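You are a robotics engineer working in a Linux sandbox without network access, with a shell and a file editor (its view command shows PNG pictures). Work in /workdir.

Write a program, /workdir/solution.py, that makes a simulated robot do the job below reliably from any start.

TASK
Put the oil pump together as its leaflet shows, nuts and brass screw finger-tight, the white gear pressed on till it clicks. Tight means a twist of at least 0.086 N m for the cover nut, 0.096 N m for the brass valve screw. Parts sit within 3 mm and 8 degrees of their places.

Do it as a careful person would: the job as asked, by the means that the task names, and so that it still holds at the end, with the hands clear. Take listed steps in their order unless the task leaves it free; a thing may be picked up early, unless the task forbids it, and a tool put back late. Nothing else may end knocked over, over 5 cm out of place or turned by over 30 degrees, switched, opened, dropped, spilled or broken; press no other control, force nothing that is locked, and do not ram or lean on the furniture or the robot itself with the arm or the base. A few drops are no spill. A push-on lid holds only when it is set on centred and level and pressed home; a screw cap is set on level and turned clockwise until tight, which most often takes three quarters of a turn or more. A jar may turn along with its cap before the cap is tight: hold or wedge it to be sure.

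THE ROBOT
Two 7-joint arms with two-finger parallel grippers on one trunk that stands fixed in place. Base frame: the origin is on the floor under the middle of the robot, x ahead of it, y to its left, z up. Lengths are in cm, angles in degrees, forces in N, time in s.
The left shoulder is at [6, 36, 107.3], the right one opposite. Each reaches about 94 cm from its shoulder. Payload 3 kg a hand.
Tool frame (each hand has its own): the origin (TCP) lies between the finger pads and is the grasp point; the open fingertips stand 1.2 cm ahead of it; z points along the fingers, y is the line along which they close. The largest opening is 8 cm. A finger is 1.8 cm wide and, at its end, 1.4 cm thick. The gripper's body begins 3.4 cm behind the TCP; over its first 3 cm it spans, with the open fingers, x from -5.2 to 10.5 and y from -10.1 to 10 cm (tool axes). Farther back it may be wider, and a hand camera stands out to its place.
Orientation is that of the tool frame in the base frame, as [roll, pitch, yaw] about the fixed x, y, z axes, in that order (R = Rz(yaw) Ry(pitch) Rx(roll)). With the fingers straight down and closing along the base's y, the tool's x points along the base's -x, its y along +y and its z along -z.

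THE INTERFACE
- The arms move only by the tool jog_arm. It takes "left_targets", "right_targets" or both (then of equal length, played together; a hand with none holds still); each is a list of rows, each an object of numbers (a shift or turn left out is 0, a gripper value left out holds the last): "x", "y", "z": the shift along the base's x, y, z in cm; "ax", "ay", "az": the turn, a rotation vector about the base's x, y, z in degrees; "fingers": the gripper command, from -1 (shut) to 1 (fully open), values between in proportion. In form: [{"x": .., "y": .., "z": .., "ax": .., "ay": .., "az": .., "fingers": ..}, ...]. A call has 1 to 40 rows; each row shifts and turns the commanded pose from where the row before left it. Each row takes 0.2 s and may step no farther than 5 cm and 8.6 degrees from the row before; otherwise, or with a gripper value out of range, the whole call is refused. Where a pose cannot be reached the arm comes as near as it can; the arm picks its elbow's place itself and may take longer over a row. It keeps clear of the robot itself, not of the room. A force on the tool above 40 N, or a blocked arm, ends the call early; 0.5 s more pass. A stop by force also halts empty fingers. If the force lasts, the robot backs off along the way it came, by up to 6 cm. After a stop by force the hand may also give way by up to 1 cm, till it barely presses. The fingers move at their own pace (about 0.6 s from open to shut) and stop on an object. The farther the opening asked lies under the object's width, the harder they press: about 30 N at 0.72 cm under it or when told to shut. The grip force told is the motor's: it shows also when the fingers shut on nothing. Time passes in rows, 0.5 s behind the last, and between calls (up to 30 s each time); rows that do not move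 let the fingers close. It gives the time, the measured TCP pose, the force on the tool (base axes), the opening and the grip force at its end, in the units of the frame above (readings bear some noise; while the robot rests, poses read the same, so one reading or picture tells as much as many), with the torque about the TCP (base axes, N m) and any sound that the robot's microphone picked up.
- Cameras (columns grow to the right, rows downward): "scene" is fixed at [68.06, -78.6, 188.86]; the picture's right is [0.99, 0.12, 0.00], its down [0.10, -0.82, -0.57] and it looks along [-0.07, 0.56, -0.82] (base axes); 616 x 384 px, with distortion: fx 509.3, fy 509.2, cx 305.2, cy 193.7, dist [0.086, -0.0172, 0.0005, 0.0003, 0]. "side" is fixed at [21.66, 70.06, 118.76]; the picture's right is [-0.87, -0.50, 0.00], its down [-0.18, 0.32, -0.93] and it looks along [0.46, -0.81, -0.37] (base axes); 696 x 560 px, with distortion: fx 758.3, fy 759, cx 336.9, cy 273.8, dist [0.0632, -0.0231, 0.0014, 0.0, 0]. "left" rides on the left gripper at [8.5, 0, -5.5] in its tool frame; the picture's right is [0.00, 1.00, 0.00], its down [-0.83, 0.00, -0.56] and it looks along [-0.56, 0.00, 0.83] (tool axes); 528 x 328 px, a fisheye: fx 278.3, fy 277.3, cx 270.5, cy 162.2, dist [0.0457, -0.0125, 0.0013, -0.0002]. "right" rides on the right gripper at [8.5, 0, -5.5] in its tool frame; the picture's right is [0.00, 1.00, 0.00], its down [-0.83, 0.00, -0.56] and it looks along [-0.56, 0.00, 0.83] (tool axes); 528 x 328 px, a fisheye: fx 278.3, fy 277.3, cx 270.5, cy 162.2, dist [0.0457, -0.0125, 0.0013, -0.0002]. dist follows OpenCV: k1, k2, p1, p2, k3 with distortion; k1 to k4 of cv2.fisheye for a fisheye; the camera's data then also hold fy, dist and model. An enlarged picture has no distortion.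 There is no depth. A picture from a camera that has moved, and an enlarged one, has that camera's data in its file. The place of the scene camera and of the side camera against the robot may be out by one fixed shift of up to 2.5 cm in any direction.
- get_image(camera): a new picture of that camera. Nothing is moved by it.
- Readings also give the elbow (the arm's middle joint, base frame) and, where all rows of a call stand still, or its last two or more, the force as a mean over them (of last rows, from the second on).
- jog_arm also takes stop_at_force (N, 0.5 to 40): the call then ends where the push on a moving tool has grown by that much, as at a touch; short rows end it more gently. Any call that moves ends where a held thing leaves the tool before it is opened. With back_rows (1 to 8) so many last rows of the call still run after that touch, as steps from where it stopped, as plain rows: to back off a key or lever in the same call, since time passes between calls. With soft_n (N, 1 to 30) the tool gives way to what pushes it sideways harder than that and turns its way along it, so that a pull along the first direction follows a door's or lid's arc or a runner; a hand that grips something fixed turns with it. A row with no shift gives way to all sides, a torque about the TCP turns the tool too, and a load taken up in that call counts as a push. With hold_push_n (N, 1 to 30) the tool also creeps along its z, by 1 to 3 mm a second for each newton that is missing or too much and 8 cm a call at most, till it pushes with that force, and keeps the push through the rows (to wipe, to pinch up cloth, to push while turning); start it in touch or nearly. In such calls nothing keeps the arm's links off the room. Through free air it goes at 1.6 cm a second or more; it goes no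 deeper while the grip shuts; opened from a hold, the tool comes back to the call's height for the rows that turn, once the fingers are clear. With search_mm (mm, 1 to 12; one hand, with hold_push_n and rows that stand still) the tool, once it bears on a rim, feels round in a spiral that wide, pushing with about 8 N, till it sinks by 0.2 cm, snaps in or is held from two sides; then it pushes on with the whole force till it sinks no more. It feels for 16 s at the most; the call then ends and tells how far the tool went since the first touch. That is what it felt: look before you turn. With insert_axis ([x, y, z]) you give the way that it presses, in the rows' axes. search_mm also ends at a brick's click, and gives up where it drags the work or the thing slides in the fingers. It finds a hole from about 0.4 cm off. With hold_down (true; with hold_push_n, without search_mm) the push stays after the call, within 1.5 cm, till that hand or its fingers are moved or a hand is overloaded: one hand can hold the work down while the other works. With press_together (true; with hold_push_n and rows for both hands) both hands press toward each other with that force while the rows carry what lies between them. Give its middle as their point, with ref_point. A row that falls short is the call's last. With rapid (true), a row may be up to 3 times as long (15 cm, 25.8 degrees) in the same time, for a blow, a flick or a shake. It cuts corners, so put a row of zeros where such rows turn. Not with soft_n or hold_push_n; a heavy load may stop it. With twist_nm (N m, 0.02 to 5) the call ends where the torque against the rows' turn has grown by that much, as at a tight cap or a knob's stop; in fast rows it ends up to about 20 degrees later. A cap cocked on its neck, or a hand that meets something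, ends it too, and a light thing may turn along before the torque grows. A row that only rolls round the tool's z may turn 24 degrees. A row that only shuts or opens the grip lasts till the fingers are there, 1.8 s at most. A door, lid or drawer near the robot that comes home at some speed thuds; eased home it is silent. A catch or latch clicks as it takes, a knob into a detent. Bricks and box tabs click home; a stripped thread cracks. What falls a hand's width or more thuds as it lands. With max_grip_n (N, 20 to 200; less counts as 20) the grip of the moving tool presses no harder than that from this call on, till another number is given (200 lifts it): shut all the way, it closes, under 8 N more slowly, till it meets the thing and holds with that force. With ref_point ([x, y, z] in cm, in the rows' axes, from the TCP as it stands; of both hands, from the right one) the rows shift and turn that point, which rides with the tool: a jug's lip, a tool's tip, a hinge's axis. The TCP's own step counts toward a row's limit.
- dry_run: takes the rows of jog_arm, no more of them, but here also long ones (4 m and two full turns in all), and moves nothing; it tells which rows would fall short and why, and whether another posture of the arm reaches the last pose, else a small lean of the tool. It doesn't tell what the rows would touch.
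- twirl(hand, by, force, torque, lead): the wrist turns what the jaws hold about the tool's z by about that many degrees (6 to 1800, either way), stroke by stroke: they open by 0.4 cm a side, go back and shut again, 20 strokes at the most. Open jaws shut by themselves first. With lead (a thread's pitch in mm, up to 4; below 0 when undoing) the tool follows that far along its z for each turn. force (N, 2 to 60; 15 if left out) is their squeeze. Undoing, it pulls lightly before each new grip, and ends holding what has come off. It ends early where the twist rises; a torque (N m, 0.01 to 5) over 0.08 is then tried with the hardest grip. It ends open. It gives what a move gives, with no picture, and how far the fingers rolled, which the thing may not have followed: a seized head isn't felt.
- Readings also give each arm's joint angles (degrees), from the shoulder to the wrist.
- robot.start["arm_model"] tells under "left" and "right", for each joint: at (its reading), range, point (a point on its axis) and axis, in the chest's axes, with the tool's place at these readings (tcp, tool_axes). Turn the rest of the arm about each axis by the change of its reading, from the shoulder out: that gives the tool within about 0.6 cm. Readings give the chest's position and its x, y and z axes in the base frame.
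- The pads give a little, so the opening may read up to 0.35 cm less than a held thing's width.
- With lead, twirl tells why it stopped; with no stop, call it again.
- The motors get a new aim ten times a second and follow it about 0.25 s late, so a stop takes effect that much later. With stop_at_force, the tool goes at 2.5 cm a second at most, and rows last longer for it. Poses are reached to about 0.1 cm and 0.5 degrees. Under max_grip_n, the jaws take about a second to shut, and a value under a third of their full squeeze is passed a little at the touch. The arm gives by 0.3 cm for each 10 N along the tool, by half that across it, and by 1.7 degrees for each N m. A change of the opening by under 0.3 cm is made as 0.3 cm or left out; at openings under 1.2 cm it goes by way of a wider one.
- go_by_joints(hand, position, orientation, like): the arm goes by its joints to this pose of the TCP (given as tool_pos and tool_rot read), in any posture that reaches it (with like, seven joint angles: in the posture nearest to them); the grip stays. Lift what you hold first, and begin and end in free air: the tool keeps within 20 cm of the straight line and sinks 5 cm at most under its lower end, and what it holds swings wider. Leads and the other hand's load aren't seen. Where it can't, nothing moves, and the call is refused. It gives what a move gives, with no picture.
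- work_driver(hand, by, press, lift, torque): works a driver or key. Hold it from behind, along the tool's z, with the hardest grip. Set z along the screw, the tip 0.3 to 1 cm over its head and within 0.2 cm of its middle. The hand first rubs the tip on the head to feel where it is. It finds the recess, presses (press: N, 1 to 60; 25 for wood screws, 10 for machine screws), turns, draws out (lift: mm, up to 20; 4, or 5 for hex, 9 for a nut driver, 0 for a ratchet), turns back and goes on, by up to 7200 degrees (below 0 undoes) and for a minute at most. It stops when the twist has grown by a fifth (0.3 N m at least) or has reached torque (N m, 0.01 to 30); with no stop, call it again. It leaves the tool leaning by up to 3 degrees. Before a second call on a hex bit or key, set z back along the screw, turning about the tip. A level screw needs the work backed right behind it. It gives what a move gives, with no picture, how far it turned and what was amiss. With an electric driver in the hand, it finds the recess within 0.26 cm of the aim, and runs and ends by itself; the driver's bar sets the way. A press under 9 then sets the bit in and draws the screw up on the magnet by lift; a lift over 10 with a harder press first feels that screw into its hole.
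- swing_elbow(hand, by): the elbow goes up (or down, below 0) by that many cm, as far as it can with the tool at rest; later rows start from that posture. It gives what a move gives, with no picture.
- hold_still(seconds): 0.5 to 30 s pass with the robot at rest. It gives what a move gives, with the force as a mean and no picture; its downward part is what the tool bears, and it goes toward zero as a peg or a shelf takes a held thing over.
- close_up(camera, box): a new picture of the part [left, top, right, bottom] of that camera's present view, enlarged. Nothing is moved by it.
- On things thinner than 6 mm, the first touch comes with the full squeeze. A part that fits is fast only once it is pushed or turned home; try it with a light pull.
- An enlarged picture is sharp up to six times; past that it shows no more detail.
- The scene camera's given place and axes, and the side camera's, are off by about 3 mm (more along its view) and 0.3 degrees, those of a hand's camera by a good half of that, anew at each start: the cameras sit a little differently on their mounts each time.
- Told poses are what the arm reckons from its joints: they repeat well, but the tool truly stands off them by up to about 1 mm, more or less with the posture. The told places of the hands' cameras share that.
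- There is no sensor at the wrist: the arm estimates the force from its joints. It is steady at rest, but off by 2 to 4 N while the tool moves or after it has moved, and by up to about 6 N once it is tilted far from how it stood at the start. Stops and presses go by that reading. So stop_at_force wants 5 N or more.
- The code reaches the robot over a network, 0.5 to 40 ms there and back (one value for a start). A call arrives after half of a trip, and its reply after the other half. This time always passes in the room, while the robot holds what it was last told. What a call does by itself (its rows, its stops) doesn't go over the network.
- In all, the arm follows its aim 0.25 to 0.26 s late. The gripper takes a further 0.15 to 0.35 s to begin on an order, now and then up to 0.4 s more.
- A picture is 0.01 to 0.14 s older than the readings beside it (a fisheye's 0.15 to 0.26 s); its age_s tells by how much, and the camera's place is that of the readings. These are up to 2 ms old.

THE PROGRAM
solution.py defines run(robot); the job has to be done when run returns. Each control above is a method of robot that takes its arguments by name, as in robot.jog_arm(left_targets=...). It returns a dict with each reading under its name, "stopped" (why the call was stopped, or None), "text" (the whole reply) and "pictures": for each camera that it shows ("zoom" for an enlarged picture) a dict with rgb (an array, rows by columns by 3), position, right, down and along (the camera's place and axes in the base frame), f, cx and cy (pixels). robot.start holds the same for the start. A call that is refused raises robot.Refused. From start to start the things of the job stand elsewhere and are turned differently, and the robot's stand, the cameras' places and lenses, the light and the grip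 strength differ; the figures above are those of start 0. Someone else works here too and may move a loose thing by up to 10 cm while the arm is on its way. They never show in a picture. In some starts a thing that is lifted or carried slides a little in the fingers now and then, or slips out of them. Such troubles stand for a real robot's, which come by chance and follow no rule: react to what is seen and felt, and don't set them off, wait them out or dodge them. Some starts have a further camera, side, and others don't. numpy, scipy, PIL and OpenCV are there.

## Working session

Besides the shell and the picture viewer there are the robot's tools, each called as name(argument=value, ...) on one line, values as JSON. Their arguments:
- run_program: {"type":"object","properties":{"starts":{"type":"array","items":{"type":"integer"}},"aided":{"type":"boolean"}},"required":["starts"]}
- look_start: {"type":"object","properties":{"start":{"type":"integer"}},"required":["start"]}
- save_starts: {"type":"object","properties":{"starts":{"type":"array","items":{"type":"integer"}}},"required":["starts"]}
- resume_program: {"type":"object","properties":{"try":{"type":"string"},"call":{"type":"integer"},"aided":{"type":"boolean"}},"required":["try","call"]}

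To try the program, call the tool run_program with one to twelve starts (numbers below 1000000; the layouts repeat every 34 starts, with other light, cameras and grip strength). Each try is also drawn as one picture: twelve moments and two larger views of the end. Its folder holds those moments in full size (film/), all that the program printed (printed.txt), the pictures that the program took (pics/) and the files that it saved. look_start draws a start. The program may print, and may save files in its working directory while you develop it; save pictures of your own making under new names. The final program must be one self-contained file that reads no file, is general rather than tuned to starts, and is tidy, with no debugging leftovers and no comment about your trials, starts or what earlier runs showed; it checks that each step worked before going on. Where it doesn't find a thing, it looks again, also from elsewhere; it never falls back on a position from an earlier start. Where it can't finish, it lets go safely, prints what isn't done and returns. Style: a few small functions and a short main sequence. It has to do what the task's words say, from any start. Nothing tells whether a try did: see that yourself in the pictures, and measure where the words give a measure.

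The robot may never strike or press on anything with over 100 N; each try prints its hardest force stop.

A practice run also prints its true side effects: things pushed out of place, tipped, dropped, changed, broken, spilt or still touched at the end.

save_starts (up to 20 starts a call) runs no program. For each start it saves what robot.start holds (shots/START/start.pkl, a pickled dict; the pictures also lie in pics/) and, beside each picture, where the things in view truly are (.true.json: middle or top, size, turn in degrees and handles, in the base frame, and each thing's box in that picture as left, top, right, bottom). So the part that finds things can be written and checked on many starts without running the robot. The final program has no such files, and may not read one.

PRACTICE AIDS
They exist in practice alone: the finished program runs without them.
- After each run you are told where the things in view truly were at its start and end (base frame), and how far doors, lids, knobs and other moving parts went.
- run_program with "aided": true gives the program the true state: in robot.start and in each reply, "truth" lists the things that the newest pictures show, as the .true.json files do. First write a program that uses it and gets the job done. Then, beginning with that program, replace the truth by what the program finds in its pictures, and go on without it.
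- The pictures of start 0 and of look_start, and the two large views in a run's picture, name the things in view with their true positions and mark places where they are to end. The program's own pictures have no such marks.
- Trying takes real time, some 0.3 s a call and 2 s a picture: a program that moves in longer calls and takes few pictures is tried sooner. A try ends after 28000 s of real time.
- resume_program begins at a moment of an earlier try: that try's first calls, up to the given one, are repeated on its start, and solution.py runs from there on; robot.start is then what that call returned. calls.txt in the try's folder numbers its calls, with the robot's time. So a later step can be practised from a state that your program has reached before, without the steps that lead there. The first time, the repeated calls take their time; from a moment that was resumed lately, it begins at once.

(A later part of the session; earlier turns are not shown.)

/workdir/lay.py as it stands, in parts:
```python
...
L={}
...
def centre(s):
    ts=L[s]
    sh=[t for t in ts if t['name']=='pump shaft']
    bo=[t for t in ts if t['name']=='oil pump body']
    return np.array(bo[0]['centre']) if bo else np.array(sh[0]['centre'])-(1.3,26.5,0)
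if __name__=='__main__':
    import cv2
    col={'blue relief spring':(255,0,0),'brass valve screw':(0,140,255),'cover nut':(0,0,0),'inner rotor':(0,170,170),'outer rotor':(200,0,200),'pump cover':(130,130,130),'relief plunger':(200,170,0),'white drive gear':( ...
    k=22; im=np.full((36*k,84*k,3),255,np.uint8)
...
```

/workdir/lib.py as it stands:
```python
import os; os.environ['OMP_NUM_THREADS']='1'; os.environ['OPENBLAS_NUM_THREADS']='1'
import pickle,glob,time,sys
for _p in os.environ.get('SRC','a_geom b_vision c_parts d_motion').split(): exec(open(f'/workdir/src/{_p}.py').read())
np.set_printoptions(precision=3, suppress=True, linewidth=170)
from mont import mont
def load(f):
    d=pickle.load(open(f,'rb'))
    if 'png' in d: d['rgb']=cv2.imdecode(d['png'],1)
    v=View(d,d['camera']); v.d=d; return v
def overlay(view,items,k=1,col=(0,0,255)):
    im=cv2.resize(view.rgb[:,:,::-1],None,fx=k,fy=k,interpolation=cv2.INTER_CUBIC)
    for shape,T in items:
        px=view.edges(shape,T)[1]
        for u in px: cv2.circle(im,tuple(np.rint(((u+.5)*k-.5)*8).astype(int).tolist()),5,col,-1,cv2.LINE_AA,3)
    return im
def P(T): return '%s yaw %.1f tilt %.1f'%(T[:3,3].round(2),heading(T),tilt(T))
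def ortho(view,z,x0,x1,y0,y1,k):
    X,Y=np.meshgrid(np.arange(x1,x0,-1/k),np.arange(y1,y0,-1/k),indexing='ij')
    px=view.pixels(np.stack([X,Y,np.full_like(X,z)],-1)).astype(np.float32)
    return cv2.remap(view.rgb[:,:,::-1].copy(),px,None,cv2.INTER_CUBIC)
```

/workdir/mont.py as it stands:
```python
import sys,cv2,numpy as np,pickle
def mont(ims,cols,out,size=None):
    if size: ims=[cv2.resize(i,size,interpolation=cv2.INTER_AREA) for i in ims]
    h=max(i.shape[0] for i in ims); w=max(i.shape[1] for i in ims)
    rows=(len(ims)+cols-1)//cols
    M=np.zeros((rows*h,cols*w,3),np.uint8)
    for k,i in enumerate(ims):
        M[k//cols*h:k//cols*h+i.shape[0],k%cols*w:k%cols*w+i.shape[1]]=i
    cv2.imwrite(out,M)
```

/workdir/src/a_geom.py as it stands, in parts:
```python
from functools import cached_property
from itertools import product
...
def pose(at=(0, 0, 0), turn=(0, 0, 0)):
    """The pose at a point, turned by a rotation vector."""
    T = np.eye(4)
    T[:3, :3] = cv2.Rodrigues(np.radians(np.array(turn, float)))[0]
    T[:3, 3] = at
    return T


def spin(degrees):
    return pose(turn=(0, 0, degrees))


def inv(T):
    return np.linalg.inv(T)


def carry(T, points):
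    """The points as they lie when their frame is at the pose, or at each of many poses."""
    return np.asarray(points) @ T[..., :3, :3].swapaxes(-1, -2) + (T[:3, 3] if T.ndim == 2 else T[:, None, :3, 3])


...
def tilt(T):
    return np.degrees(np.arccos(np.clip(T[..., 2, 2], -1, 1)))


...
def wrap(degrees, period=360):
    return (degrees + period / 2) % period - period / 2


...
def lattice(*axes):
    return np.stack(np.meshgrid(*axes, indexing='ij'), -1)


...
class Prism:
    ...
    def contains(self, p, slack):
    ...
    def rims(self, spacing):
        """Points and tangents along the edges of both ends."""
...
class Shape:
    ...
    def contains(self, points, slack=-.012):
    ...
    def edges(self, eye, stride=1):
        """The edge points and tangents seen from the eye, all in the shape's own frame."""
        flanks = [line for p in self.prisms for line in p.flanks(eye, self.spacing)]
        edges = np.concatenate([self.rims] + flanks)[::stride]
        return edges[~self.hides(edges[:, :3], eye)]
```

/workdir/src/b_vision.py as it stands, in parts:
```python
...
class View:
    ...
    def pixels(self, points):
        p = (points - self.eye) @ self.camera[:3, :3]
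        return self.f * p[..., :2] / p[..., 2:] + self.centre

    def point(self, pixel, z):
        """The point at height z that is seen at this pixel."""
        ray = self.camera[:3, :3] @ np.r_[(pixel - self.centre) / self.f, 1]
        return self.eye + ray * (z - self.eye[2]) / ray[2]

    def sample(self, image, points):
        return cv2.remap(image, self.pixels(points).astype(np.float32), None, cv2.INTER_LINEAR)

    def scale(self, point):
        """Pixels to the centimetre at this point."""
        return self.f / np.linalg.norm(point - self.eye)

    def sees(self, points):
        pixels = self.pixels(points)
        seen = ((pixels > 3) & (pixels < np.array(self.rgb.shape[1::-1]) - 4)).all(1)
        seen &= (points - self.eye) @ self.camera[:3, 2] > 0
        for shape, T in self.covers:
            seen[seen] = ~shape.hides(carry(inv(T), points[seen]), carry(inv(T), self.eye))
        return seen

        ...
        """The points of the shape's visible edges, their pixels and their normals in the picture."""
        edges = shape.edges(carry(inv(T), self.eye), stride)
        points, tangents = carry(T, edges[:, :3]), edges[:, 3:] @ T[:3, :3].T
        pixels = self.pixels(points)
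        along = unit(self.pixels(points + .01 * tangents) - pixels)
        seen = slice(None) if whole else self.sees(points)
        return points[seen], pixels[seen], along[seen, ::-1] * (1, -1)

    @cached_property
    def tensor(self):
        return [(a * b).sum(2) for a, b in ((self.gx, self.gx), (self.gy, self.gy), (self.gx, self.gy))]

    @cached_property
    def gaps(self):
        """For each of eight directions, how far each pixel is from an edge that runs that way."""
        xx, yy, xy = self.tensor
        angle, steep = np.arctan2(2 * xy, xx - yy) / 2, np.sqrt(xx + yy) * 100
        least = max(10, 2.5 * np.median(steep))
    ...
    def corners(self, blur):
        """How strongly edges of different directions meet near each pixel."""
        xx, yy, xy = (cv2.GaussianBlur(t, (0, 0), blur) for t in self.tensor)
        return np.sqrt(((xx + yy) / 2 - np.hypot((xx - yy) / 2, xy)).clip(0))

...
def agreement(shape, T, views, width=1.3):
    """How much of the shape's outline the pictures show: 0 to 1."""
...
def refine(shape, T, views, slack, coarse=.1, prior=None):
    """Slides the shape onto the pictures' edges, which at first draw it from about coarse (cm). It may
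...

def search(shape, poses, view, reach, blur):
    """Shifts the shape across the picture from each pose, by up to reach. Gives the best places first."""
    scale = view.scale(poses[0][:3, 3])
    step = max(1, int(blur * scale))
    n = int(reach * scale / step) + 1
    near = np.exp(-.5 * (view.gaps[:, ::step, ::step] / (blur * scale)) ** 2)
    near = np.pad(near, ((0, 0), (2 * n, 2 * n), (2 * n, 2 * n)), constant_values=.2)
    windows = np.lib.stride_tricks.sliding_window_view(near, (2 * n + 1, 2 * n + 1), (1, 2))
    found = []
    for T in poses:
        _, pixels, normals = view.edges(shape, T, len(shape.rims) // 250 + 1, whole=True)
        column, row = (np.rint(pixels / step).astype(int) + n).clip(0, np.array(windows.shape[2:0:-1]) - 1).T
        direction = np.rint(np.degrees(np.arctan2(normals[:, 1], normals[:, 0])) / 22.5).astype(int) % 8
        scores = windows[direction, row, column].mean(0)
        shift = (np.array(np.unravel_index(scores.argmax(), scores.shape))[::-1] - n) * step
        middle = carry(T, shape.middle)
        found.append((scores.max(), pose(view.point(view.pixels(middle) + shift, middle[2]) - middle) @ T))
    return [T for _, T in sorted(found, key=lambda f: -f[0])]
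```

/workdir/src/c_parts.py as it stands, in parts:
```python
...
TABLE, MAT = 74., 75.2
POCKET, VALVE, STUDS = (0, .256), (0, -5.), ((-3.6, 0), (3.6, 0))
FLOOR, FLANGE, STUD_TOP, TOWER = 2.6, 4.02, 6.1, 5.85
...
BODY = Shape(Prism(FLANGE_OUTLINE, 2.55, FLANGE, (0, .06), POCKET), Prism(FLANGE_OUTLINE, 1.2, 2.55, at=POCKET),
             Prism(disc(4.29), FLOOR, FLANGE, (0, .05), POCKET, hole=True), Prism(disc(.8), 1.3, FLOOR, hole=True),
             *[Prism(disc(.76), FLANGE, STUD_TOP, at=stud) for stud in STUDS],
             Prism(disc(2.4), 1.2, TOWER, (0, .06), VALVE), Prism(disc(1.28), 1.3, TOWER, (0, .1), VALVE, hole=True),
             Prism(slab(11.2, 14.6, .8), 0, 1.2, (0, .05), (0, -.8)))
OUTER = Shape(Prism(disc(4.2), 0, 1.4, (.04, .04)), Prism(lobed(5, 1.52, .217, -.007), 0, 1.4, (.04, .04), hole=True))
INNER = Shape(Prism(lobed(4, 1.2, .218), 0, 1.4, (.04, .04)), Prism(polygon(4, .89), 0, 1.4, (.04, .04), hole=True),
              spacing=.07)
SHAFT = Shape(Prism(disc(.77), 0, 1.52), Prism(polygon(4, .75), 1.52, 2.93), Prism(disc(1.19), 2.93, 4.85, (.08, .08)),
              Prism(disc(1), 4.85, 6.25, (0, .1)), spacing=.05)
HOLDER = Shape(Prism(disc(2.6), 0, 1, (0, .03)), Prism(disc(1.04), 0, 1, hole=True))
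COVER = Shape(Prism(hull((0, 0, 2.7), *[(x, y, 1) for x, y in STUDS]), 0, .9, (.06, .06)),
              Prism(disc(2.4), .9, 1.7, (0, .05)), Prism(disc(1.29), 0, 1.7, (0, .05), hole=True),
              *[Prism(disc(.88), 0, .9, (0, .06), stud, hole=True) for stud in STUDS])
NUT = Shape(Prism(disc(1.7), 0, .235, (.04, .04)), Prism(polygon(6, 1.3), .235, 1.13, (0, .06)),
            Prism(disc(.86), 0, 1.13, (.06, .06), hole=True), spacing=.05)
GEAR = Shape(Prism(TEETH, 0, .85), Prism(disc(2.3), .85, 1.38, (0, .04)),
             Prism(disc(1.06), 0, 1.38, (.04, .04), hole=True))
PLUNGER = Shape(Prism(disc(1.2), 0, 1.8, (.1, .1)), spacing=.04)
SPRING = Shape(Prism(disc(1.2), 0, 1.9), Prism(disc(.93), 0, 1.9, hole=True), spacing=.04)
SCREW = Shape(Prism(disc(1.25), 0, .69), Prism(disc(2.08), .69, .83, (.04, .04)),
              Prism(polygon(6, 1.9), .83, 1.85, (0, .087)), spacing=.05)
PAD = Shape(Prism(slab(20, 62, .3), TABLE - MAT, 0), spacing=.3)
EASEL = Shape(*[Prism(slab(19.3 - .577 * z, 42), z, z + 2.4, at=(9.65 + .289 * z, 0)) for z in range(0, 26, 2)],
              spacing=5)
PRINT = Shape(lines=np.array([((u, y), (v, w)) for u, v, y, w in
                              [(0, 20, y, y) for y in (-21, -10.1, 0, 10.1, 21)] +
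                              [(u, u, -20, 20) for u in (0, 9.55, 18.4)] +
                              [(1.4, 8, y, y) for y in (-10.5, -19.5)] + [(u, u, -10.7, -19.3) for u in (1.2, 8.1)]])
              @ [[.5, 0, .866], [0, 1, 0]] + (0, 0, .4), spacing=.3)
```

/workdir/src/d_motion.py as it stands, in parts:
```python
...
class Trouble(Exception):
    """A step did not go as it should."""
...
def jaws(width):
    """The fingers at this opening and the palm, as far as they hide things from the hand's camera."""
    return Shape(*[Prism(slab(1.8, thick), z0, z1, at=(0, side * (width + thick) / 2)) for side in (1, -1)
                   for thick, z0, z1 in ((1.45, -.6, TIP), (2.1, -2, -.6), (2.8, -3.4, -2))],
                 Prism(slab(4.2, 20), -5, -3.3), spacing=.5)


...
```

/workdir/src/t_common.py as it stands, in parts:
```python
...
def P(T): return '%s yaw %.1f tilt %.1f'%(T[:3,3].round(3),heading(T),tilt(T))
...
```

View /workdir/v/a.png

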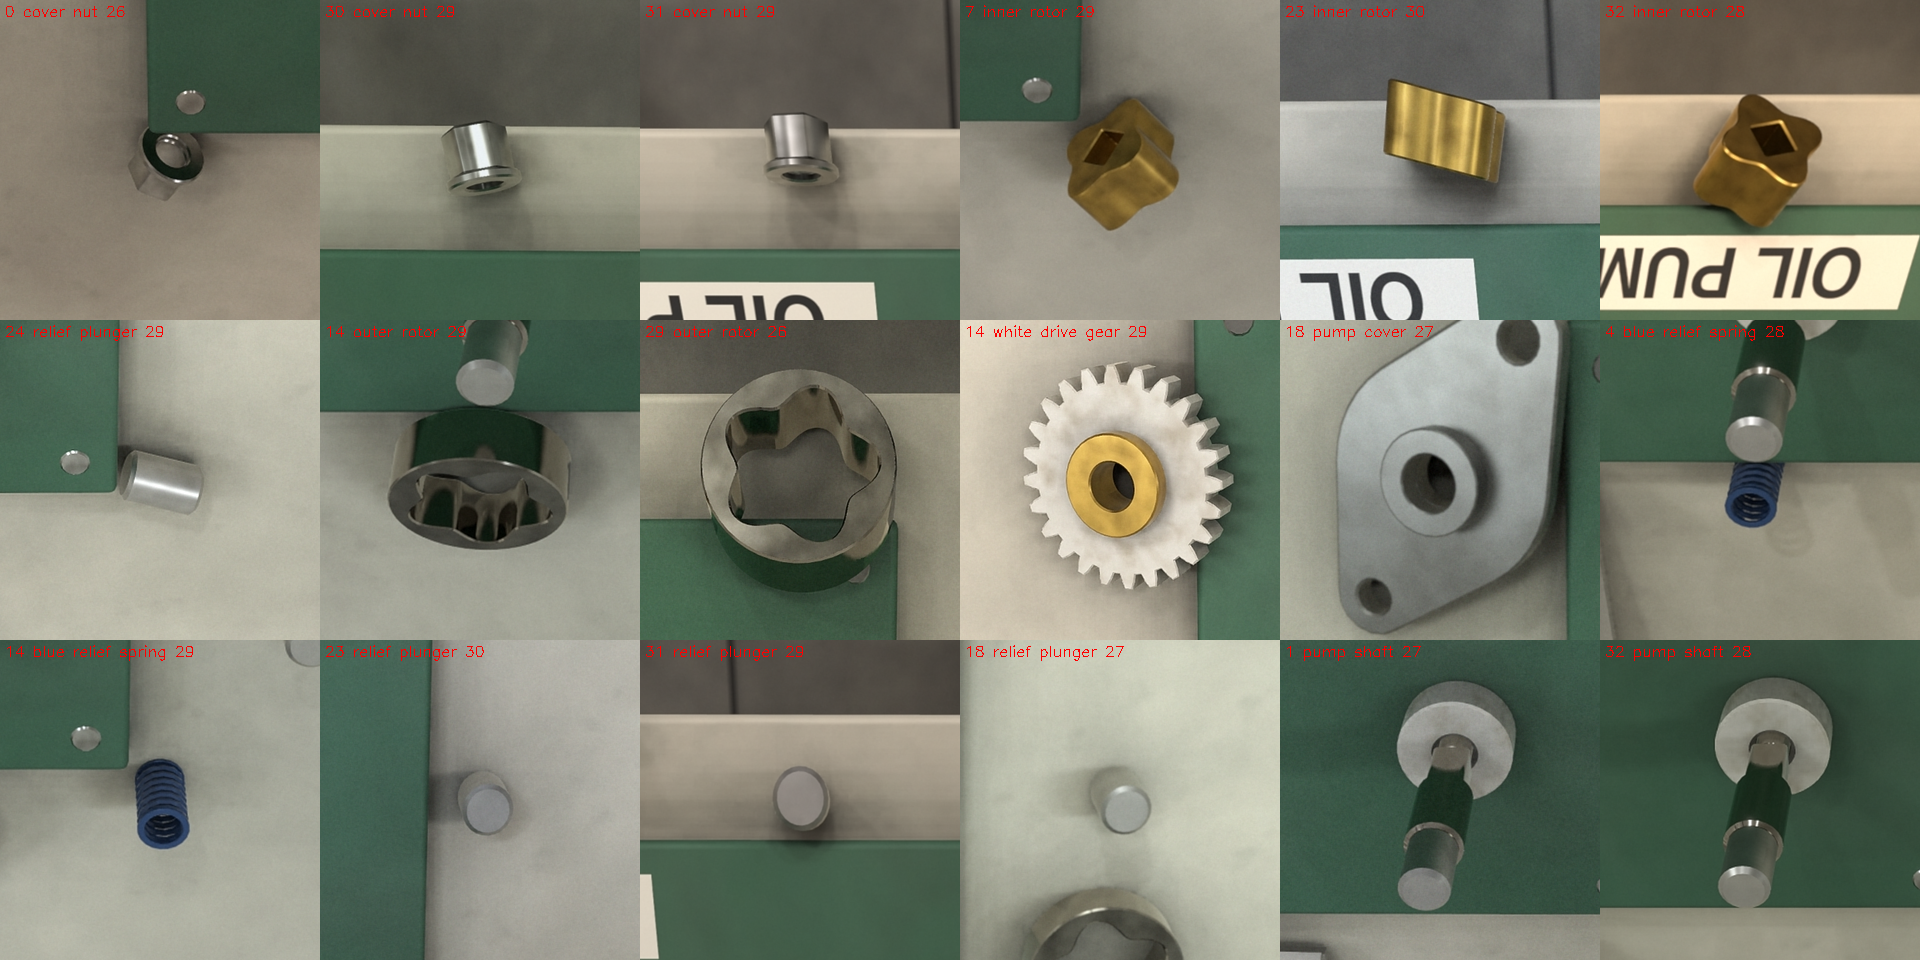

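```bash
cd /workdir; cat > e6.py <<'E'
from lib import *
import lay
KINDS={'pump cover':(COVER,180,None),'white drive gear':(GEAR,15,None),'outer rotor':(OUTER,72,None),'pump shaft':(SHAFT,90,None),'holder':(HOLDER,1,None),'inner rotor':(INNER,90,'brass'),'brass valve screw':(SCREW,60,'brass'),'cover nut':(NUT,60,None),'relief plunger':(PLUNGER,1,None),'blue relief spring':(SPRING,1,'blue')}
def tint(view,pixels):
    mask=np.zeros(view.rgb.shape[:2],np.uint8)
    cv2.fillConvexPoly(mask,cv2.convexHull(pixels.astype(np.int32)),1)
    r,g,b=view.rgb[mask>0].T+4.
    return np.mean((b>1.4*r)&(b>1.15*g)),np.mean((r>2*b)&(r>g))
def rests(shape,T,view,M):
    middle=carry(T,shape.middle); low=carry(T,shape.rims[:,:3])[:,2].min()
    at=lambda z: pose(view.point(view.pixels(middle),middle[2]+z-low)-middle)@T
    out=[]
    for z in np.arange(TABLE,MAT-.15,.1):
        if not PAD.contains(carry(inv(M)@at(z),shape.rims[:,:3]),-.12).any(): out.append(at(z)); break
    if PAD.contains(carry(inv(M),[carry(at(MAT),shape.middle)])*(1,1,0),.3)[0] or not out: out.append(at(MAT))
    return out
def examine(view,p,shape,period,M,tumbled):
    blur=.06+.02*shape.size
    if tumbled:
        turns=[spin(a)@pose(turn=(0,t,0))@spin(s) for t in range(18,181,18) for a in np.linspace(0,360,int(20*np.sin(np.radians(t)))+1,endpoint=False) for s in np.arange(0,period,15)]
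    else: turns=[spin(s) for s in np.arange(0,period,6)]
    poses=[pose(view.point(view.pixels(p),MAT+shape.middle[2]-.4))@R@pose(-shape.middle) for R in turns]
    out=[]
    for T in search(shape,poses,view,1.5+shape.size*.45,blur)[:6 if tumbled else 2]:
        for T in rests(shape,T,view,M):
            if tumbled:
                for k in range(2):
                    T=refine(shape,T,[view],(.3,.3,.3,12,12,12),blur*1.5/(k+1))
            else:
                if .05<T[2,3]-TABLE<1.1: continue
                T=refine(shape,T,[view],(.5,.5,.04,.3,.3,8),blur*1.5)
            px=view.edges(shape,T)[1]
            if len(px)<20: continue
            out.append((agreement(shape,T,[view]),len(px)/len(view.edges(shape,T,whole=True)[1]),tint(view,px),T))
    return max(out,key=lambda o:o[0]+.2*o[1]) if out else None
def views(s):
    for f in sorted(glob.glob(f'runs/0*_start{s}/*_z.pkl')):
        v=load(f); d=v.d; v.covers=[(jaws(8),d['tool']),(PAD,d['M']),(BODY,d['B']),(EASEL,d['E'])]; yield v
if __name__=='__main__':
  res=[]
  for s in map(int,sys.argv[2:]):
    t0=time.time()
    c=lay.centre(s)
    truth=[t for t in lay.L[s] if t['name'] in KINDS]+[dict(name='holder',centre=[c[0]+1.3,c[1]+26.5,75.7],tilt=0,size=[2.6])]
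    for v in views(s):
        for k,(shape,period,col) in KINDS.items():
            o=examine(v,v.d['p'],shape,period,v.d['M'],False)
            if o is None: continue
            m=carry(o[3],shape.middle)
            t=min(truth,key=lambda t:np.linalg.norm(t['centre']-m)-.3*(t['name']==k)); d=np.linalg.norm(t['centre']-m)
            res.append((s,k,t['name'] if d<1+max(t['size'])/2 else '-',d,t['tilt'],*o))
    print(s,time.time()-t0,flush=True)
  pickle.dump(res,open(sys.argv[1],'wb'))
E
(python3 e6.py r1.pkl 0 1 7 14 18 23 & python3 e6.py r2.pkl 24 29 30 31 32 4; wait)
cat > e7.py <<'E'
from lib import *
res=pickle.load(open('r1.pkl','rb'))+pickle.load(open('r2.pkl','rb'))
for k in sorted({r[1] for r in res}):
    print('==',k)
    tr={}
    for r in res:
        if r[1]==k and r[2]==k and r[3]<1.5:
            key=(r[0],tuple(np.round(r[8][:2,3]/8)) if 'nut' in k else 0)
            if key not in tr or r[5]>tr[key][5]: tr[key]=r
    print(' true',' '.join('%d:%.2f/%.2f%s(%.1f,%.1f)'%(r[0],r[5],r[3],'T' if r[4] else '',*r[7]) for r in tr.values()))
    f=sorted([r for r in res if r[1]==k and not(r[2]==k and r[3]<1.5)],key=lambda r:-r[5])
    seen={}
    for r in f: seen.setdefault(r[2],r)
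    print(' false',' '.join('%s@%d:%.2f v%.1f(%.1f,%.1f)'%(r[2][-6:],r[0],r[5],r[6],*r[7]) for r in list(seen.values())[:6]))
E
python3 e7.py
```

```text
0 33.30105257034302
24 33.406959533691406
29 25.471137046813965
1 26.151590824127197
30 28.482291221618652
7 28.589558601379395
31 29.74561357498169
14 29.61975407600403
18 25.532812356948853
32 27.948230981826782
23 27.92565894126892
4 29.519575834274292
== blue relief spring
 true 0:0.77/0.04(0.9,0.0) 1:0.81/0.09(0.9,0.0) 7:0.78/0.13(1.0,0.0) 14:0.82/0.05(0.9,0.0) 18:0.73/0.06(0.9,0.0) 23:0.81/0.13(0.8,0.0) 24:0.78/0.08(0.9,0.0) 29:0.75/0.15(0.9,0.0) 30:0.78/0.04(0.9,0.0) 31:0.76/0.06(0.9,0.0) 32:0.77/0.06(0.9,0.0)
 false er nut@24:0.67 v1.0(0.0,0.0) lunger@32:0.63 v1.0(0.0,0.0) -@0:0.63 v1.0(0.0,0.0) e gear@4:0.53 v0.6(0.0,0.0) holder@24:0.44 v1.0(0.0,0.0)  cover@32:0.40 v1.0(0.0,0.0)
== brass valve screw
 true 0:0.71/0.09(0.0,0.8) 1:0.67/0.05(0.0,0.7) 7:0.70/0.12(0.0,0.8) 14:0.74/0.08(0.0,0.7) 18:0.68/0.09(0.0,0.8) 23:0.72/0.15(0.0,0.7) 24:0.70/0.08(0.0,0.6) 29:0.72/0.07(0.0,0.8) 30:0.66/0.06(0.0,0.9) 31:0.73/0.05(0.0,0.8) 32:0.74/0.06(0.0,0.9) 4:0.65/0.11(0.0,0.9)
 false -@14:0.43 v0.2(0.0,0.0) e gear@23:0.40 v1.0(0.0,0.7)  cover@24:0.35 v1.0(0.0,0.0) er nut@29:0.35 v1.0(0.0,0.0)  rotor@14:0.34 v1.0(0.0,0.0)  rotor@23:0.34 v1.0(0.0,0.6)
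== cover nut
 true 0:0.67/0.09(0.0,0.0) 1:0.67/0.09(0.0,0.0) 1:0.67/0.08(0.0,0.0) 7:0.60/0.16(0.0,0.0) 7:0.67/0.23(0.0,0.0) 14:0.70/0.08(0.0,0.0) 14:0.71/0.06(0.0,0.0) 18:0.61/0.07(0.0,0.0) 18:0.64/0.09(0.0,0.0) 23:0.68/0.08(0.0,0.0) 23:0.67/0.12(0.0,0.0) 24:0.64/0.09(0.0,0.0) 24:0.74/0.08(0.0,0.0) 29:0.67/0.11(0.0,0.0) 29:0.66/0.09(0.0,0.0) 30:0.29/0.17T(0.0,0.0) 30:0.65/0.08(0.0,0.0) 31:0.60/0.09(0.0,0.0) 31:0.26/0.16T(0.0,0.0) 32:0.60/0.09(0.0,0.0) 32:0.62/0.16(0.0,0.0) 4:0.67/0.12(0.0,0.0) 4:0.64/0.10(0.0,0.0)
 false spring@7:0.43 v1.0(0.8,0.0) -@18:0.42 v0.0(0.0,0.0) lunger@32:0.35 v1.0(0.0,0.0) e gear@7:0.30 v1.0(0.0,0.6)  rotor@23:0.30 v1.0(0.0,0.8)  cover@24:0.29 v1.0(0.0,0.0)
== holder
 true 0:0.64/0.06(0.0,0.0) 1:0.63/0.07(0.0,0.0) 7:0.61/0.09(0.0,0.0) 14:0.64/0.05(0.0,0.0) 18:0.61/0.05(0.0,0.0) 23:0.62/0.14(0.0,0.0) 24:0.63/0.11(0.0,0.0) 29:0.63/0.10(0.0,0.0) 30:0.64/0.03(0.0,0.0) 31:0.62/0.04(0.0,0.0) 32:0.63/0.04(0.0,0.0) 4:0.63/0.10(0.0,0.0)
 false  cover@18:0.49 v1.0(0.0,0.0) e gear@4:0.41 v1.0(0.0,0.5) -@24:0.36 v0.1(0.0,0.0)  rotor@14:0.35 v1.0(0.0,0.0)  rotor@32:0.32 v1.0(0.0,0.6)  screw@1:0.31 v1.0(0.0,0.5)
== inner rotor
 true 0:0.73/0.06(0.0,0.8) 1:0.74/0.06(0.0,0.6) 7:0.26/0.41T(0.0,0.7) 14:0.75/0.03(0.0,0.5) 18:0.70/0.04(0.0,0.8) 23:0.28/0.70T(0.0,0.5) 24:0.71/0.02(0.0,0.6) 30:0.72/0.05(0.0,0.6) 31:0.69/0.09(0.0,0.7) 32:0.25/0.77T(0.0,0.7) 4:0.65/0.05(0.0,0.7)
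 false -@18:0.39 v0.0(0.0,0.0)  cover@29:0.31 v0.7(0.0,0.0)  rotor@0:0.30 v1.0(0.0,0.0)  screw@1:0.29 v1.0(0.0,0.5) er nut@29:0.29 v1.0(0.0,0.0) e gear@31:0.27 v1.0(0.0,0.5)
== outer rotor
 true 0:0.76/0.06(0.0,0.0) 1:0.70/0.08(0.0,0.0) 7:0.72/0.08(0.0,0.0) 14:0.28/0.65T(0.0,0.0) 18:0.68/0.04(0.0,0.0) 23:0.69/0.16(0.0,0.0) 24:0.75/0.01(0.0,0.0) 29:0.27/0.89T(0.0,0.0) 30:0.72/0.06(0.0,0.0) 31:0.77/0.06(0.0,0.0) 32:0.68/0.11(0.0,0.0) 4:0.72/0.04(0.0,0.0)
 false -@30:0.31 v0.2(0.0,0.0)  screw@24:0.23 v0.8(0.0,0.3)  cover@23:0.23 v0.8(0.0,0.0) e gear@29:0.21 v1.0(0.0,0.2)  rotor@4:0.19 v1.0(0.0,0.3) holder@1:0.17 v1.0(0.0,0.0)
== pump cover
 true 0:0.73/0.12(0.0,0.0) 1:0.72/0.04(0.0,0.0) 7:0.69/0.18(0.0,0.0) 14:0.76/0.07(0.0,0.0) 18:0.45/0.69T(0.0,0.0) 23:0.75/0.05(0.0,0.0) 24:0.73/0.05(0.0,0.0) 29:0.69/0.16(0.0,0.0) 30:0.69/0.02(0.0,0.0) 31:0.74/0.07(0.0,0.0) 32:0.68/0.13(0.0,0.0) 4:0.74/0.06(0.0,0.0)
 false -@30:0.54 v0.1(0.0,0.0) e gear@4:0.28 v0.9(0.0,0.1)  screw@1:0.21 v1.0(0.0,0.1) holder@1:0.21 v0.7(0.0,0.0)  rotor@1:0.21 v1.0(0.0,0.0) er nut@31:0.18 v0.5(0.0,0.0)
== pump shaft
 true 0:0.66/0.11(0.0,0.0) 1:0.65/0.09(0.0,0.0) 7:0.63/0.05(0.0,0.0) 14:0.65/0.05(0.0,0.0) 18:0.61/0.05(0.0,0.0) 23:0.63/0.13(0.0,0.0) 24:0.67/0.05(0.0,0.0) 29:0.64/0.04(0.0,0.0) 30:0.63/0.07(0.0,0.0) 31:0.63/0.06(0.0,0.0) 32:0.63/0.09(0.0,0.0) 4:0.62/0.10(0.0,0.0)
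 false -@31:0.59 v1.0(0.0,0.0) er nut@14:0.46 v0.9(0.0,0.0) spring@24:0.38 v0.9(0.6,0.0)  shaft@4:0.31 v0.9(0.2,0.0) e gear@0:0.31 v1.0(0.0,0.7)  cover@32:0.31 v1.0(0.0,0.0)
== relief plunger
 true 0:0.65/0.10(0.0,0.0) 1:0.65/0.06(0.0,0.0) 7:0.63/0.07(0.0,0.0) 14:0.63/0.02(0.0,0.0) 18:0.62/0.04(0.0,0.0) 23:0.73/0.10(0.0,0.0) 24:0.23/0.97T(0.0,0.0) 29:0.61/0.09(0.0,0.0) 30:0.61/0.06(0.0,0.0) 31:0.81/0.04(0.0,0.0) 32:0.79/0.06(0.0,0.0) 4:0.66/0.05(0.0,0.0)
 false spring@14:0.75 v1.0(0.9,0.0) -@0:0.65 v1.0(0.0,0.0) er nut@24:0.64 v1.0(0.0,0.0) e gear@4:0.49 v0.7(0.0,0.3)  cover@32:0.44 v1.0(0.0,0.0) holder@24:0.43 v1.0(0.0,0.0)
== white drive gear
 true 0:0.76/0.09(0.0,0.2) 1:0.31/0.70T(0.0,0.2) 7:0.80/0.16(0.0,0.2) 14:0.30/0.49T(0.0,0.2) 18:0.76/0.05(0.0,0.2) 23:0.73/0.05(0.0,0.1) 24:0.33/0.65T(0.0,0.2) 29:0.77/0.14(0.0,0.2) 30:0.78/0.03(0.0,0.2) 31:0.80/0.13(0.0,0.2) 32:0.81/0.09(0.0,0.2) 4:0.76/0.07(0.0,0.2)
 false -@14:0.35 v0.1(0.0,0.0)  cover@7:0.20 v0.8(0.0,0.0)  rotor@14:0.19 v0.9(0.0,0.0)  screw@1:0.18 v1.0(0.0,0.2) er nut@18:0.18 v1.0(0.0,0.0) holder@1:0.17 v0.9(0.0,0.0)
```

```bash
cd /workdir; cat > e8.py <<'E'
from e6 import *
res=pickle.load(open('r1.pkl','rb'))+pickle.load(open('r2.pkl','rb'))
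for s,k in ((4,'blue relief spring'),(29,'inner rotor'),(31,'pump shaft'),(0,'relief plunger')):
    for r in sorted([r for r in res if r[0]==s and r[1]==k],key=lambda r:-r[5])[:3]: print(r[:8],P(r[8]))
print([t for t in lay.L[29] if 'inner' in t['name']])
ims=[]
for s in (29,4):
  for f in sorted(glob.glob(f'runs/017_start{s}/*_sv.pkl'))[2:]:
    v=load(f); im=v.rgb[:,:,::-1].copy()
    for z in views(s):
        if np.allclose(z.camera,v.camera): cv2.circle(im,tuple(v.pixels(z.d['p']).astype(int).tolist()),3,(0,0,255),-1)
    ims.append(im)
mont(ims,4,'v/a.png')
E
python3 e8.py
```

```text
(4, 'blue relief spring', '-', np.float64(3.2447234260758084), 0, np.float64(0.591004615111134), 1.0, (np.float64(0.0), np.float64(0.0))) [75.23 15.64 75.21] yaw -0.3 tilt 0.0
(4, 'blue relief spring', '-', np.float64(3.24555097457749), 0, np.float64(0.5870318075847925), 1.0, (np.float64(0.0), np.float64(0.0))) [75.23 15.64 75.22] yaw -0.2 tilt 0.0
(4, 'blue relief spring', 'white drive gear', np.float64(3.4639579070763102), 0, np.float64(0.533022045719771), 0.6263736263736264, (np.float64(0.0), np.float64(0.0))) [59.01 -6.29 74.  ] yaw -0.2 tilt 0.0
(29, 'inner rotor', '-', np.float64(23.261260761161854), 0, np.float64(0.33315396443308776), 0.042682926829268296, (np.float64(0.0), np.float64(0.0))) [94.89 35.83 74.  ] yaw 71.2 tilt 0.0
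(29, 'inner rotor', 'pump cover', np.float64(1.3992400433361136), 0, np.float64(0.30864462822548067), 0.7357723577235772, (np.float64(0.0), np.float64(0.0))) [ 82.5  -38.64  74.  ] yaw 53.3 tilt 0.0
(29, 'inner rotor', 'outer rotor', np.float64(1.032391874729422), 30, np.float64(0.28926335627349176), 0.9449339207048458, (np.float64(0.0), np.float64(0.0011608623548922056))) [66.47 19.18 74.  ] yaw 3.4 tilt 0.1
(31, 'pump shaft', 'pump shaft', np.float64(0.05971622739751062), 0, np.float64(0.6303891381517955), 1.0, (np.float64(0.0), np.float64(0.0))) [71.94 21.5  75.21] yaw -4.5 tilt 0.2
(31, 'pump shaft', 'pump shaft', np.float64(0.05248259876398403), 0, np.float64(0.6236855135035491), 1.0, (np.float64(0.0), np.float64(0.0))) [71.95 21.51 75.2 ] yaw 2.5 tilt 0.1
(31, 'pump shaft', 'pump shaft', np.float64(0.05176699905758062), 0, np.float64(0.6151634043399106), 1.0, (np.float64(0.0), np.float64(0.0))) [71.95 21.5  75.2 ] yaw 4.3 tilt 0.1
(0, 'relief plunger', 'blue relief spring', np.float64(0.13837439103910112), 0, np.float64(0.6991013995378577), 1.0, (np.float64(0.958810626370948), np.float64(0.0))) [77.93 14.06 75.21] yaw -0.2 tilt 0.1
(0, 'relief plunger', 'relief plunger', np.float64(0.09576852765545683), 0, np.float64(0.6523987051857927), 1.0, (np.float64(0.0), np.float64(0.0))) [76.61  6.23 75.21] yaw -0.2 tilt 0.1
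(0, 'relief plunger', '-', np.float64(3.3778090418349374), 0, np.float64(0.6454453604808941), 1.0, (np.float64(0.0), np.float64(0.0))) [80.24 20.64 75.22] yaw -0.3 tilt 0.1
[{'name': 'inner rotor', 'centre': [73.5, 10.2, 75.9], 'size': [2.8, 2.8, 1.4], 'yaw': -142.0, 'tilt': 0, 'foot_top_z': [75.2, 76.6], 'box': [185, 200, 201, 216]}]
```

View /workdir/v/a.png

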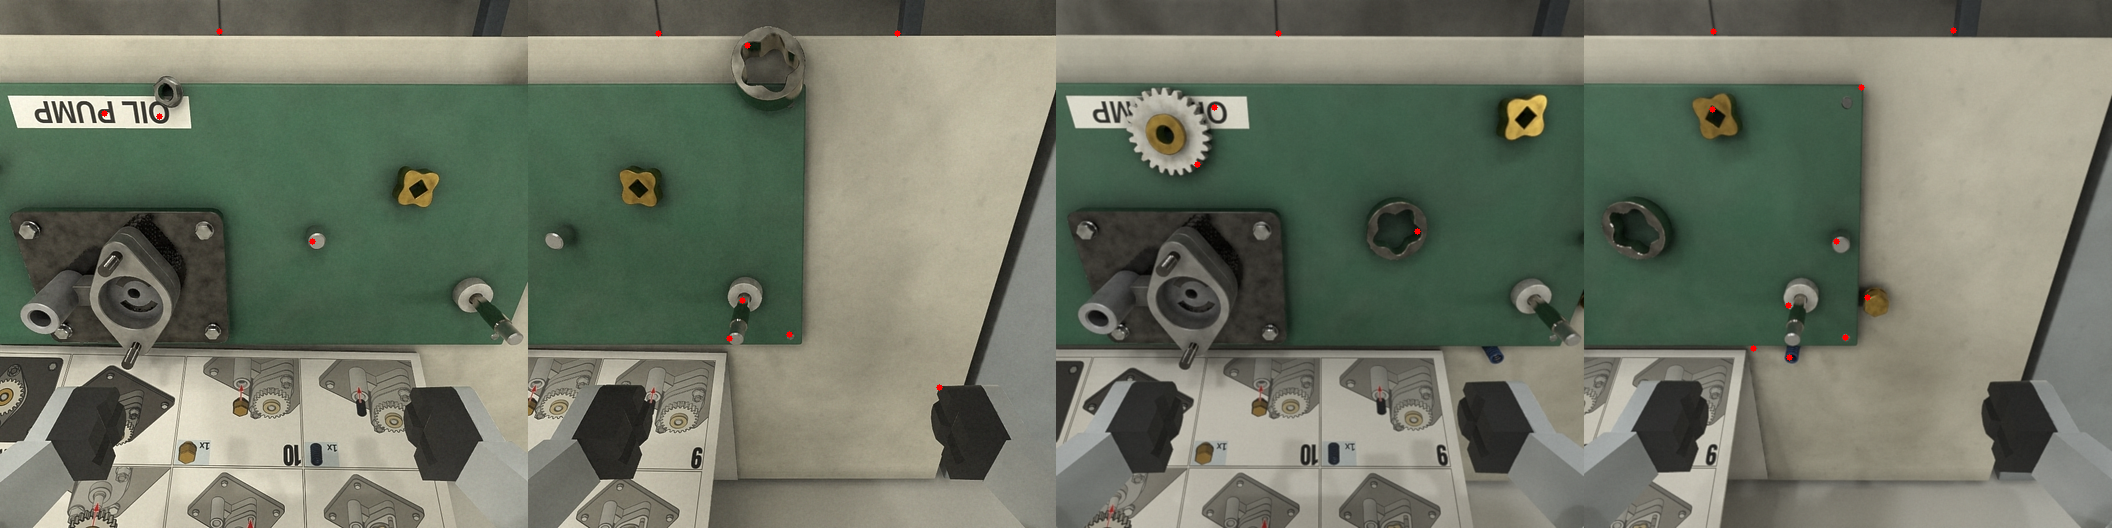

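```bash
cd /workdir; python3 - <<'E'
s=open('src/b_vision.py').read()
s=s.replace('''def search(shape, poses, view, reach, blur):
    """Shifts the shape across the picture from each pose, by up to reach. Gives the best places first."""''','''def search(shape, poses, view, reach, blur, taken=()):
    """Shifts the shape across the picture from each pose, by up to reach, heedless of the edges of things
    that are taken already. Gives the best places first."""''')
s=s.replace('''    near = np.pad(near,''','''    for thing in taken:
        near[:, view.patch(*thing)[::step, ::step]] = .2
    near = np.pad(near,''')
s=s.replace('''    @cached_property
    def tensor(self):''','''    def patch(self, shape, T):
        """The pixels within the shape's outer bounds."""
        mask = np.zeros(self.rgb.shape[:2], np.uint8)
        bounds = cv2.convexHull(self.pixels(carry(T, shape.rims[:, :3])).clip(-3e3, 3e3).astype(np.int32))
        return cv2.fillConvexPoly(mask, bounds, 1) > 0

    def tint(self, shape, T):
        r, g, b = self.rgb[self.patch(shape, T)].T + 4.
        shares = {'blue': np.mean((b > 1.4 * r) & (b > 1.15 * g)), 'brass': np.mean((r > 2 * b) & (r > g)), None: .33}
        return max(shares, key=shares.get)

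    @cached_property
    def tensor(self):''')
open('src/b_vision.py','w').write(s)
E
cat > src/c2_list.py <<'E'


@dataclass(eq=False)
class Part:
    name: str
    shape: Shape
    period: int                # the turn after which it looks the same; 0 if round
    seat: tuple = None         # where its foot belongs, in the body's frame
    key: int = None            # its heading there, where that matters
    mouth: float = 0           # the height at which its foot first meets the body
    release: float = 0         # the height of its foot when it is let go
    holds: tuple = ()          # the heights on it that the fingertips may reach down to, the best first
    flats: int = 0             # the turn from one pair of faces to the next; 0 if it is held by a round part
    waist: float = .7          # where it is held when it lies on its side
    grip: int = 200
    pitch: float = 0
    two_way: bool = False      # either end may be up
    tint: str = None
    pose: np.ndarray = None    # as last seen; once fitted, in the body's frame
    view: View = None          # the picture that it was last seen in
    fitted: bool = False


def leaflet():
    """The parts in the order of the leaflet's steps."""
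    return [
        Part('outer rotor', OUTER, 72, (*POCKET, FLOOR), -90, FLANGE, FLANGE - .45, (.65,), two_way=True),
        Part('inner rotor', INNER, 90, (0, 0, FLOOR), 0, FLANGE, FLANGE - .45, (.65,), 90, two_way=True, tint='brass'),
        Part('shaft', SHAFT, 90, (0, 0, 1.2), 0, FLANGE, 1.2, (5.1,), waist=5.4),
        Part('cover', COVER, 180, (0, 0, FLANGE), 0, 7.45, FLANGE, (1.02,)),
        *[Part('cover nut', NUT, 60, (*stud, 4.92), None, STUD_TOP, 5.6, (.35,), 60, .2, pitch=.125) for stud in STUDS],
        Part('drive gear', GEAR, 15, (0, 0, 6.2), None, 7.45, 6.33, (.25, .95)),
        Part('relief plunger', PLUNGER, 0, (*VALVE, 1.4), None, TOWER, TOWER - .8, (1, 1.35), 0, .9, 20, two_way=True),
        Part('relief spring', SPRING, 0, (*VALVE, 3.2), None, TOWER, TOWER - .8, (1, 1.35), 0, .95, 20, two_way=True,
             tint='blue'),
        Part('valve screw', SCREW, 60, (*VALVE, 5.16), None, TOWER, 5.73, (.98, 1.3), 60, 1.2, 22, .125, tint='brass')]
E
cat > src/e_bench.py <<'E'


# ---------------------------------------------------------------- what is where on the bench

FLAT = (.5, .5, .03, .2, .2, 8)
LOOSE = (.3, .3, .3, 12, 12, 12)


def best_fit(shape, poses, view, slack, coarse):
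    fits = [refine(shape, T, [view], slack, coarse) for T in poses]
    return max(((agreement(shape, T, [view]), T) for T in fits), key=lambda fit: fit[0])


def attitudes(part, tipped):
    """The ways that the part may be turned: standing, or else tipped in any direction."""
    if not tipped:
        return [spin(a) for a in range(0, part.period or 1, 6)]
    return [spin(toward) @ pose(turn=(0, down, 0)) @ spin(a) for down in range(15, 91 if part.two_way else 181, 15)
            for toward in np.linspace(0, 360, int(22 * np.sin(np.radians(down))) + 1, endpoint=False)
            for a in range(0, part.period or 1, 15)]


class Bench:
    def __init__(self, view):
        """Finds the green mat, the pump's body on it and the leaflet behind it."""
        points = lattice(np.arange(35, 105, .25), np.arange(-70, 70, .25), MAT)[:, :, 0]
        r, g, b = np.moveaxis(cv2.blur(view.sample(view.rgb, points), (3, 3)) + 1., 2, 0)
        green = cv2.morphologyEx(np.uint8((g > 1.2 * r) & (g > 1.1 * b)), cv2.MORPH_OPEN, np.ones((3, 3)))
        _, labels, stats, _ = cv2.connectedComponentsWithStats(green)
        stats[0, cv2.CC_STAT_AREA] = 0
        region = points[labels == stats[:, cv2.CC_STAT_AREA].argmax()]
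        middle, _, angle = cv2.minAreaRect(np.float32(region[:, :2]))
        seen, self.mat = best_fit(PAD, [pose((*middle, MAT), (0, 0, wrap(angle, 90)))], view, (1, 1, *FLAT[2:]), .6)
        if seen < .4:
            raise Trouble('the mat is not in sight')
        covered = PAD.contains(carry(inv(self.mat), points.reshape(-1, 3)), .1).reshape(green.shape) & (green == 0)
        widest = points.reshape(-1, 3)[cv2.distanceTransform(np.uint8(covered), cv2.DIST_L2, 3).argmax()]
        guesses = search(BODY, [pose(widest) @ spin(a) for a in range(0, 360, 6)], view, 4, .3)
        seen, self.body = best_fit(BODY, guesses[:3], view, (1, 1, *FLAT[2:]), .4)
        guesses = [self.mat @ pose((11, y, TABLE - MAT), (0, 0, a)) for y in range(-12, 13, 4) for a in (-4, 0, 4)]
        read, self.easel = best_fit(PRINT, search(PRINT, guesses, view, 2.5, .3)[:3], view, (1, 1, *FLAT[2:]), .4)
        if min(seen, read) < .4:
            raise Trouble('the pump body or its leaflet is not in sight')
        self.steps = leaflet()
        self.parts = self.steps + [Part('shaft holder', HOLDER, 0)]

    def place(self, part):
        return self.body @ part.pose if part.fitted else part.pose

    def things(self, *left_out):
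        """The shapes and poses of all that is known; the mat, the leaflet and the body come first."""
        return [(PAD, self.mat), (EASEL, self.easel), (BODY, self.body)] + [
            (p.shape, self.place(p)) for p in self.parts if p.pose is not None and p not in left_out]

    def spots(self, view, near, radius):
        """The places where the picture shows something that is not known yet, the clearest first."""
        points = carry(self.mat, lattice(np.arange(-12.4, 24, .2), np.arange(-46, 46, .2), .05)[:, :, 0])
        bare = np.uint8(view.sees(points.reshape(-1, 3)).reshape(points.shape[:2]))
        strength = view.sample(view.corners(.35 * view.scale(near)), points) * cv2.erode(bare, np.ones((9, 9)))
        peak = (strength == cv2.dilate(strength, np.ones((15, 15)))) & (strength > .2)
        peak &= np.abs(points[..., 1] - near[1]) < radius
        spots = []
        for point in points[peak][np.argsort(-strength[peak])]:
            if all(np.linalg.norm(point - other) > 2.5 for other in spots):
                spots.append(point)
        return spots

    def resting(self, shape, T, view):
        """The places along the line of sight where the shape, so turned, would rest on the table or the mat."""
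        middle, low = carry(T, shape.middle), carry(T, shape.rims[:, :3])[:, 2].min()
        places = [pose(view.point(view.pixels(middle), middle[2] + z - low) - middle) @ T
                  for z in np.linspace(TABLE, MAT, 13)]
        clear = [T for T in places if not PAD.contains(carry(inv(self.mat) @ T, shape.rims[:, :3]), -.12).any()]
        over_mat = PAD.contains(carry(inv(self.mat) @ places[-1], [shape.middle]) * (1, 1, 0), .3)[0]
        return clear[:1] + clear[1:][-1:] * over_mat

    def match(self, part, view, spot, tipped):
        """How well the part fits what the picture shows near the spot, and in which pose."""
        shape, blur = part.shape, .06 + .02 * part.shape.size
        middle = view.point(view.pixels(spot), MAT + shape.middle[2] - .4)
        poses = [pose(middle) @ R @ pose(-shape.middle) for R in attitudes(part, tipped)]
        fits = [(0, None)]
        for guess in search(shape, poses, view, 1.5 + .45 * shape.size, blur, view.covers[3:])[:8 if tipped else 2]:
            for T in self.resting(shape, guess, view):
                for coarse in (1.5 * blur, blur)[:1 + tipped]:
                    T = refine(shape, T, [view], LOOSE if tipped else FLAT, coarse)
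                shown = view.sees(view.edges(shape, T, whole=True)[0]).mean()
                if shown > .45 and view.tint(shape, T) == part.tint and (tipped or not TABLE + .1 < T[2, 3] < MAT - .1):
                    fits.append((agreement(shape, T, [view]) - .1 * (1 - shown), T))
        return max(fits, key=lambda fit: fit[0])

    def identify(self, pictures):
        """Looks for the missing parts in close pictures of spots. The plain plunger resembles a piece
        of almost anything, so it comes last."""
        missing = sorted((p for p in self.parts if p.pose is None), key=lambda p: -p.shape.size)
        for plain, tipped, part in product((False, True), (False, True), missing):
            if part.pose is None and (part.shape is PLUNGER) == plain:
                best = .53
                for view, spot in pictures:
                    view.covers[1:] = self.things(part)
                    if best < .62 and view.sees(spot[None])[0]:
                        score, T = self.match(part, view, spot, tipped)
                        if score > best:
                            best, part.pose, part.view = score, T, view
E
sed -i 's/^from functools import cached_property/from dataclasses import dataclass\nfrom functools import cached_property/' src/a_geom.py
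sed -i "s/'a_geom b_vision c_parts d_motion'/'a_geom b_vision c_parts c2_list d_motion e_bench'/" lib.py
cat > e9.py <<'E'
from lib import *
import lay
NAME={'shaft':'pump shaft','cover':'pump cover','drive gear':'white drive gear','relief spring':'blue relief spring','valve screw':'brass valve screw'}
for s in map(int,sys.argv[1:]):
    t0=time.time(); d=sorted(glob.glob(f'runs/0*_start{s}/*_wide.pkl'))[-1].rsplit('/',1)[0]
    b=Bench(load(glob.glob(d+'/*_wide.pkl')[0]))
    pics=[]
    for f in sorted(glob.glob(d+'/*_z.pkl')):
        v=load(f); v.covers=[(jaws(8),v.d['tool'])]; pics.append((v,v.d['p']+(0,0,.05)))
    log={}; m0=b.match
    def m(part,view,spot,tipped):
        r=m0(part,view,spot,tipped); log.setdefault((id(part),tipped),[]).append(r[0]); return r
    b.match=m
    b.identify(pics); out=[]; ims=[]
    for p in b.parts:
        tr=[t for t in lay.L[s] if t['name']==NAME.get(p.name,p.name)]
        sc=[np.round(sorted(log.get((id(p),k),[]))[::-1][:3],2) for k in (False,True)]
        if p.pose is None: out.append(f'   MISSING {p.name} {sc}'); continue
        if not tr: continue
        mid=carry(p.pose,p.shape.middle); t=min(tr,key=lambda t:np.linalg.norm(mid-t['centre'])); e=mid-t['centre']
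        if t['tilt'] or np.linalg.norm(e)>.25 or len(sc[1]):
            out.append(f"   {p.name} err {e.round(2)} tilt {tilt(p.pose):.0f}/{t['tilt']} {sc}")
            cv2.imwrite(f'v/id_{s}_{p.name[-4:]}.png',overlay(p.view,[(p.shape,p.pose)]))
    print(s,'%.0f s'%(time.time()-t0),*out,sep='\n',flush=True)
E
rm -f v/id_*; (python3 e9.py 0 1 7 14 18 23 >o1 2>&1 & python3 e9.py 24 29 30 31 32 4 >o2 2>&1; wait); cat o1 o2
```

```text
Traceback (most recent call last):
  File "/workdir/e9.py", line 14, in <module>
    b.identify(pics); out=[]; ims=[]
    ~~~~~~~~~~^^^^^^
  File "<string>", line 102, in identify
  File "/workdir/e9.py", line 12, in m
    r=m0(part,view,spot,tipped); log.setdefault((id(part),tipped),[]).append(r[0]); return r
  File "<string>", line 84, in match
  File "<string>", line 75, in resting
TypeError: can't multiply sequence by non-int of type 'numpy.bool'
Traceback (most recent call last):
  File "/workdir/e9.py", line 14, in <module>
    b.identify(pics); out=[]; ims=[]
    ~~~~~~~~~~^^^^^^
  File "<string>", line 102, in identify
  File "/workdir/e9.py", line 12, in m
    r=m0(part,view,spot,tipped); log.setdefault((id(part),tipped),[]).append(r[0]); return r
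  File "<string>", line 84, in match
  File "<string>", line 75, in resting
TypeError: can't multiply sequence by non-int of type 'numpy.bool'
```

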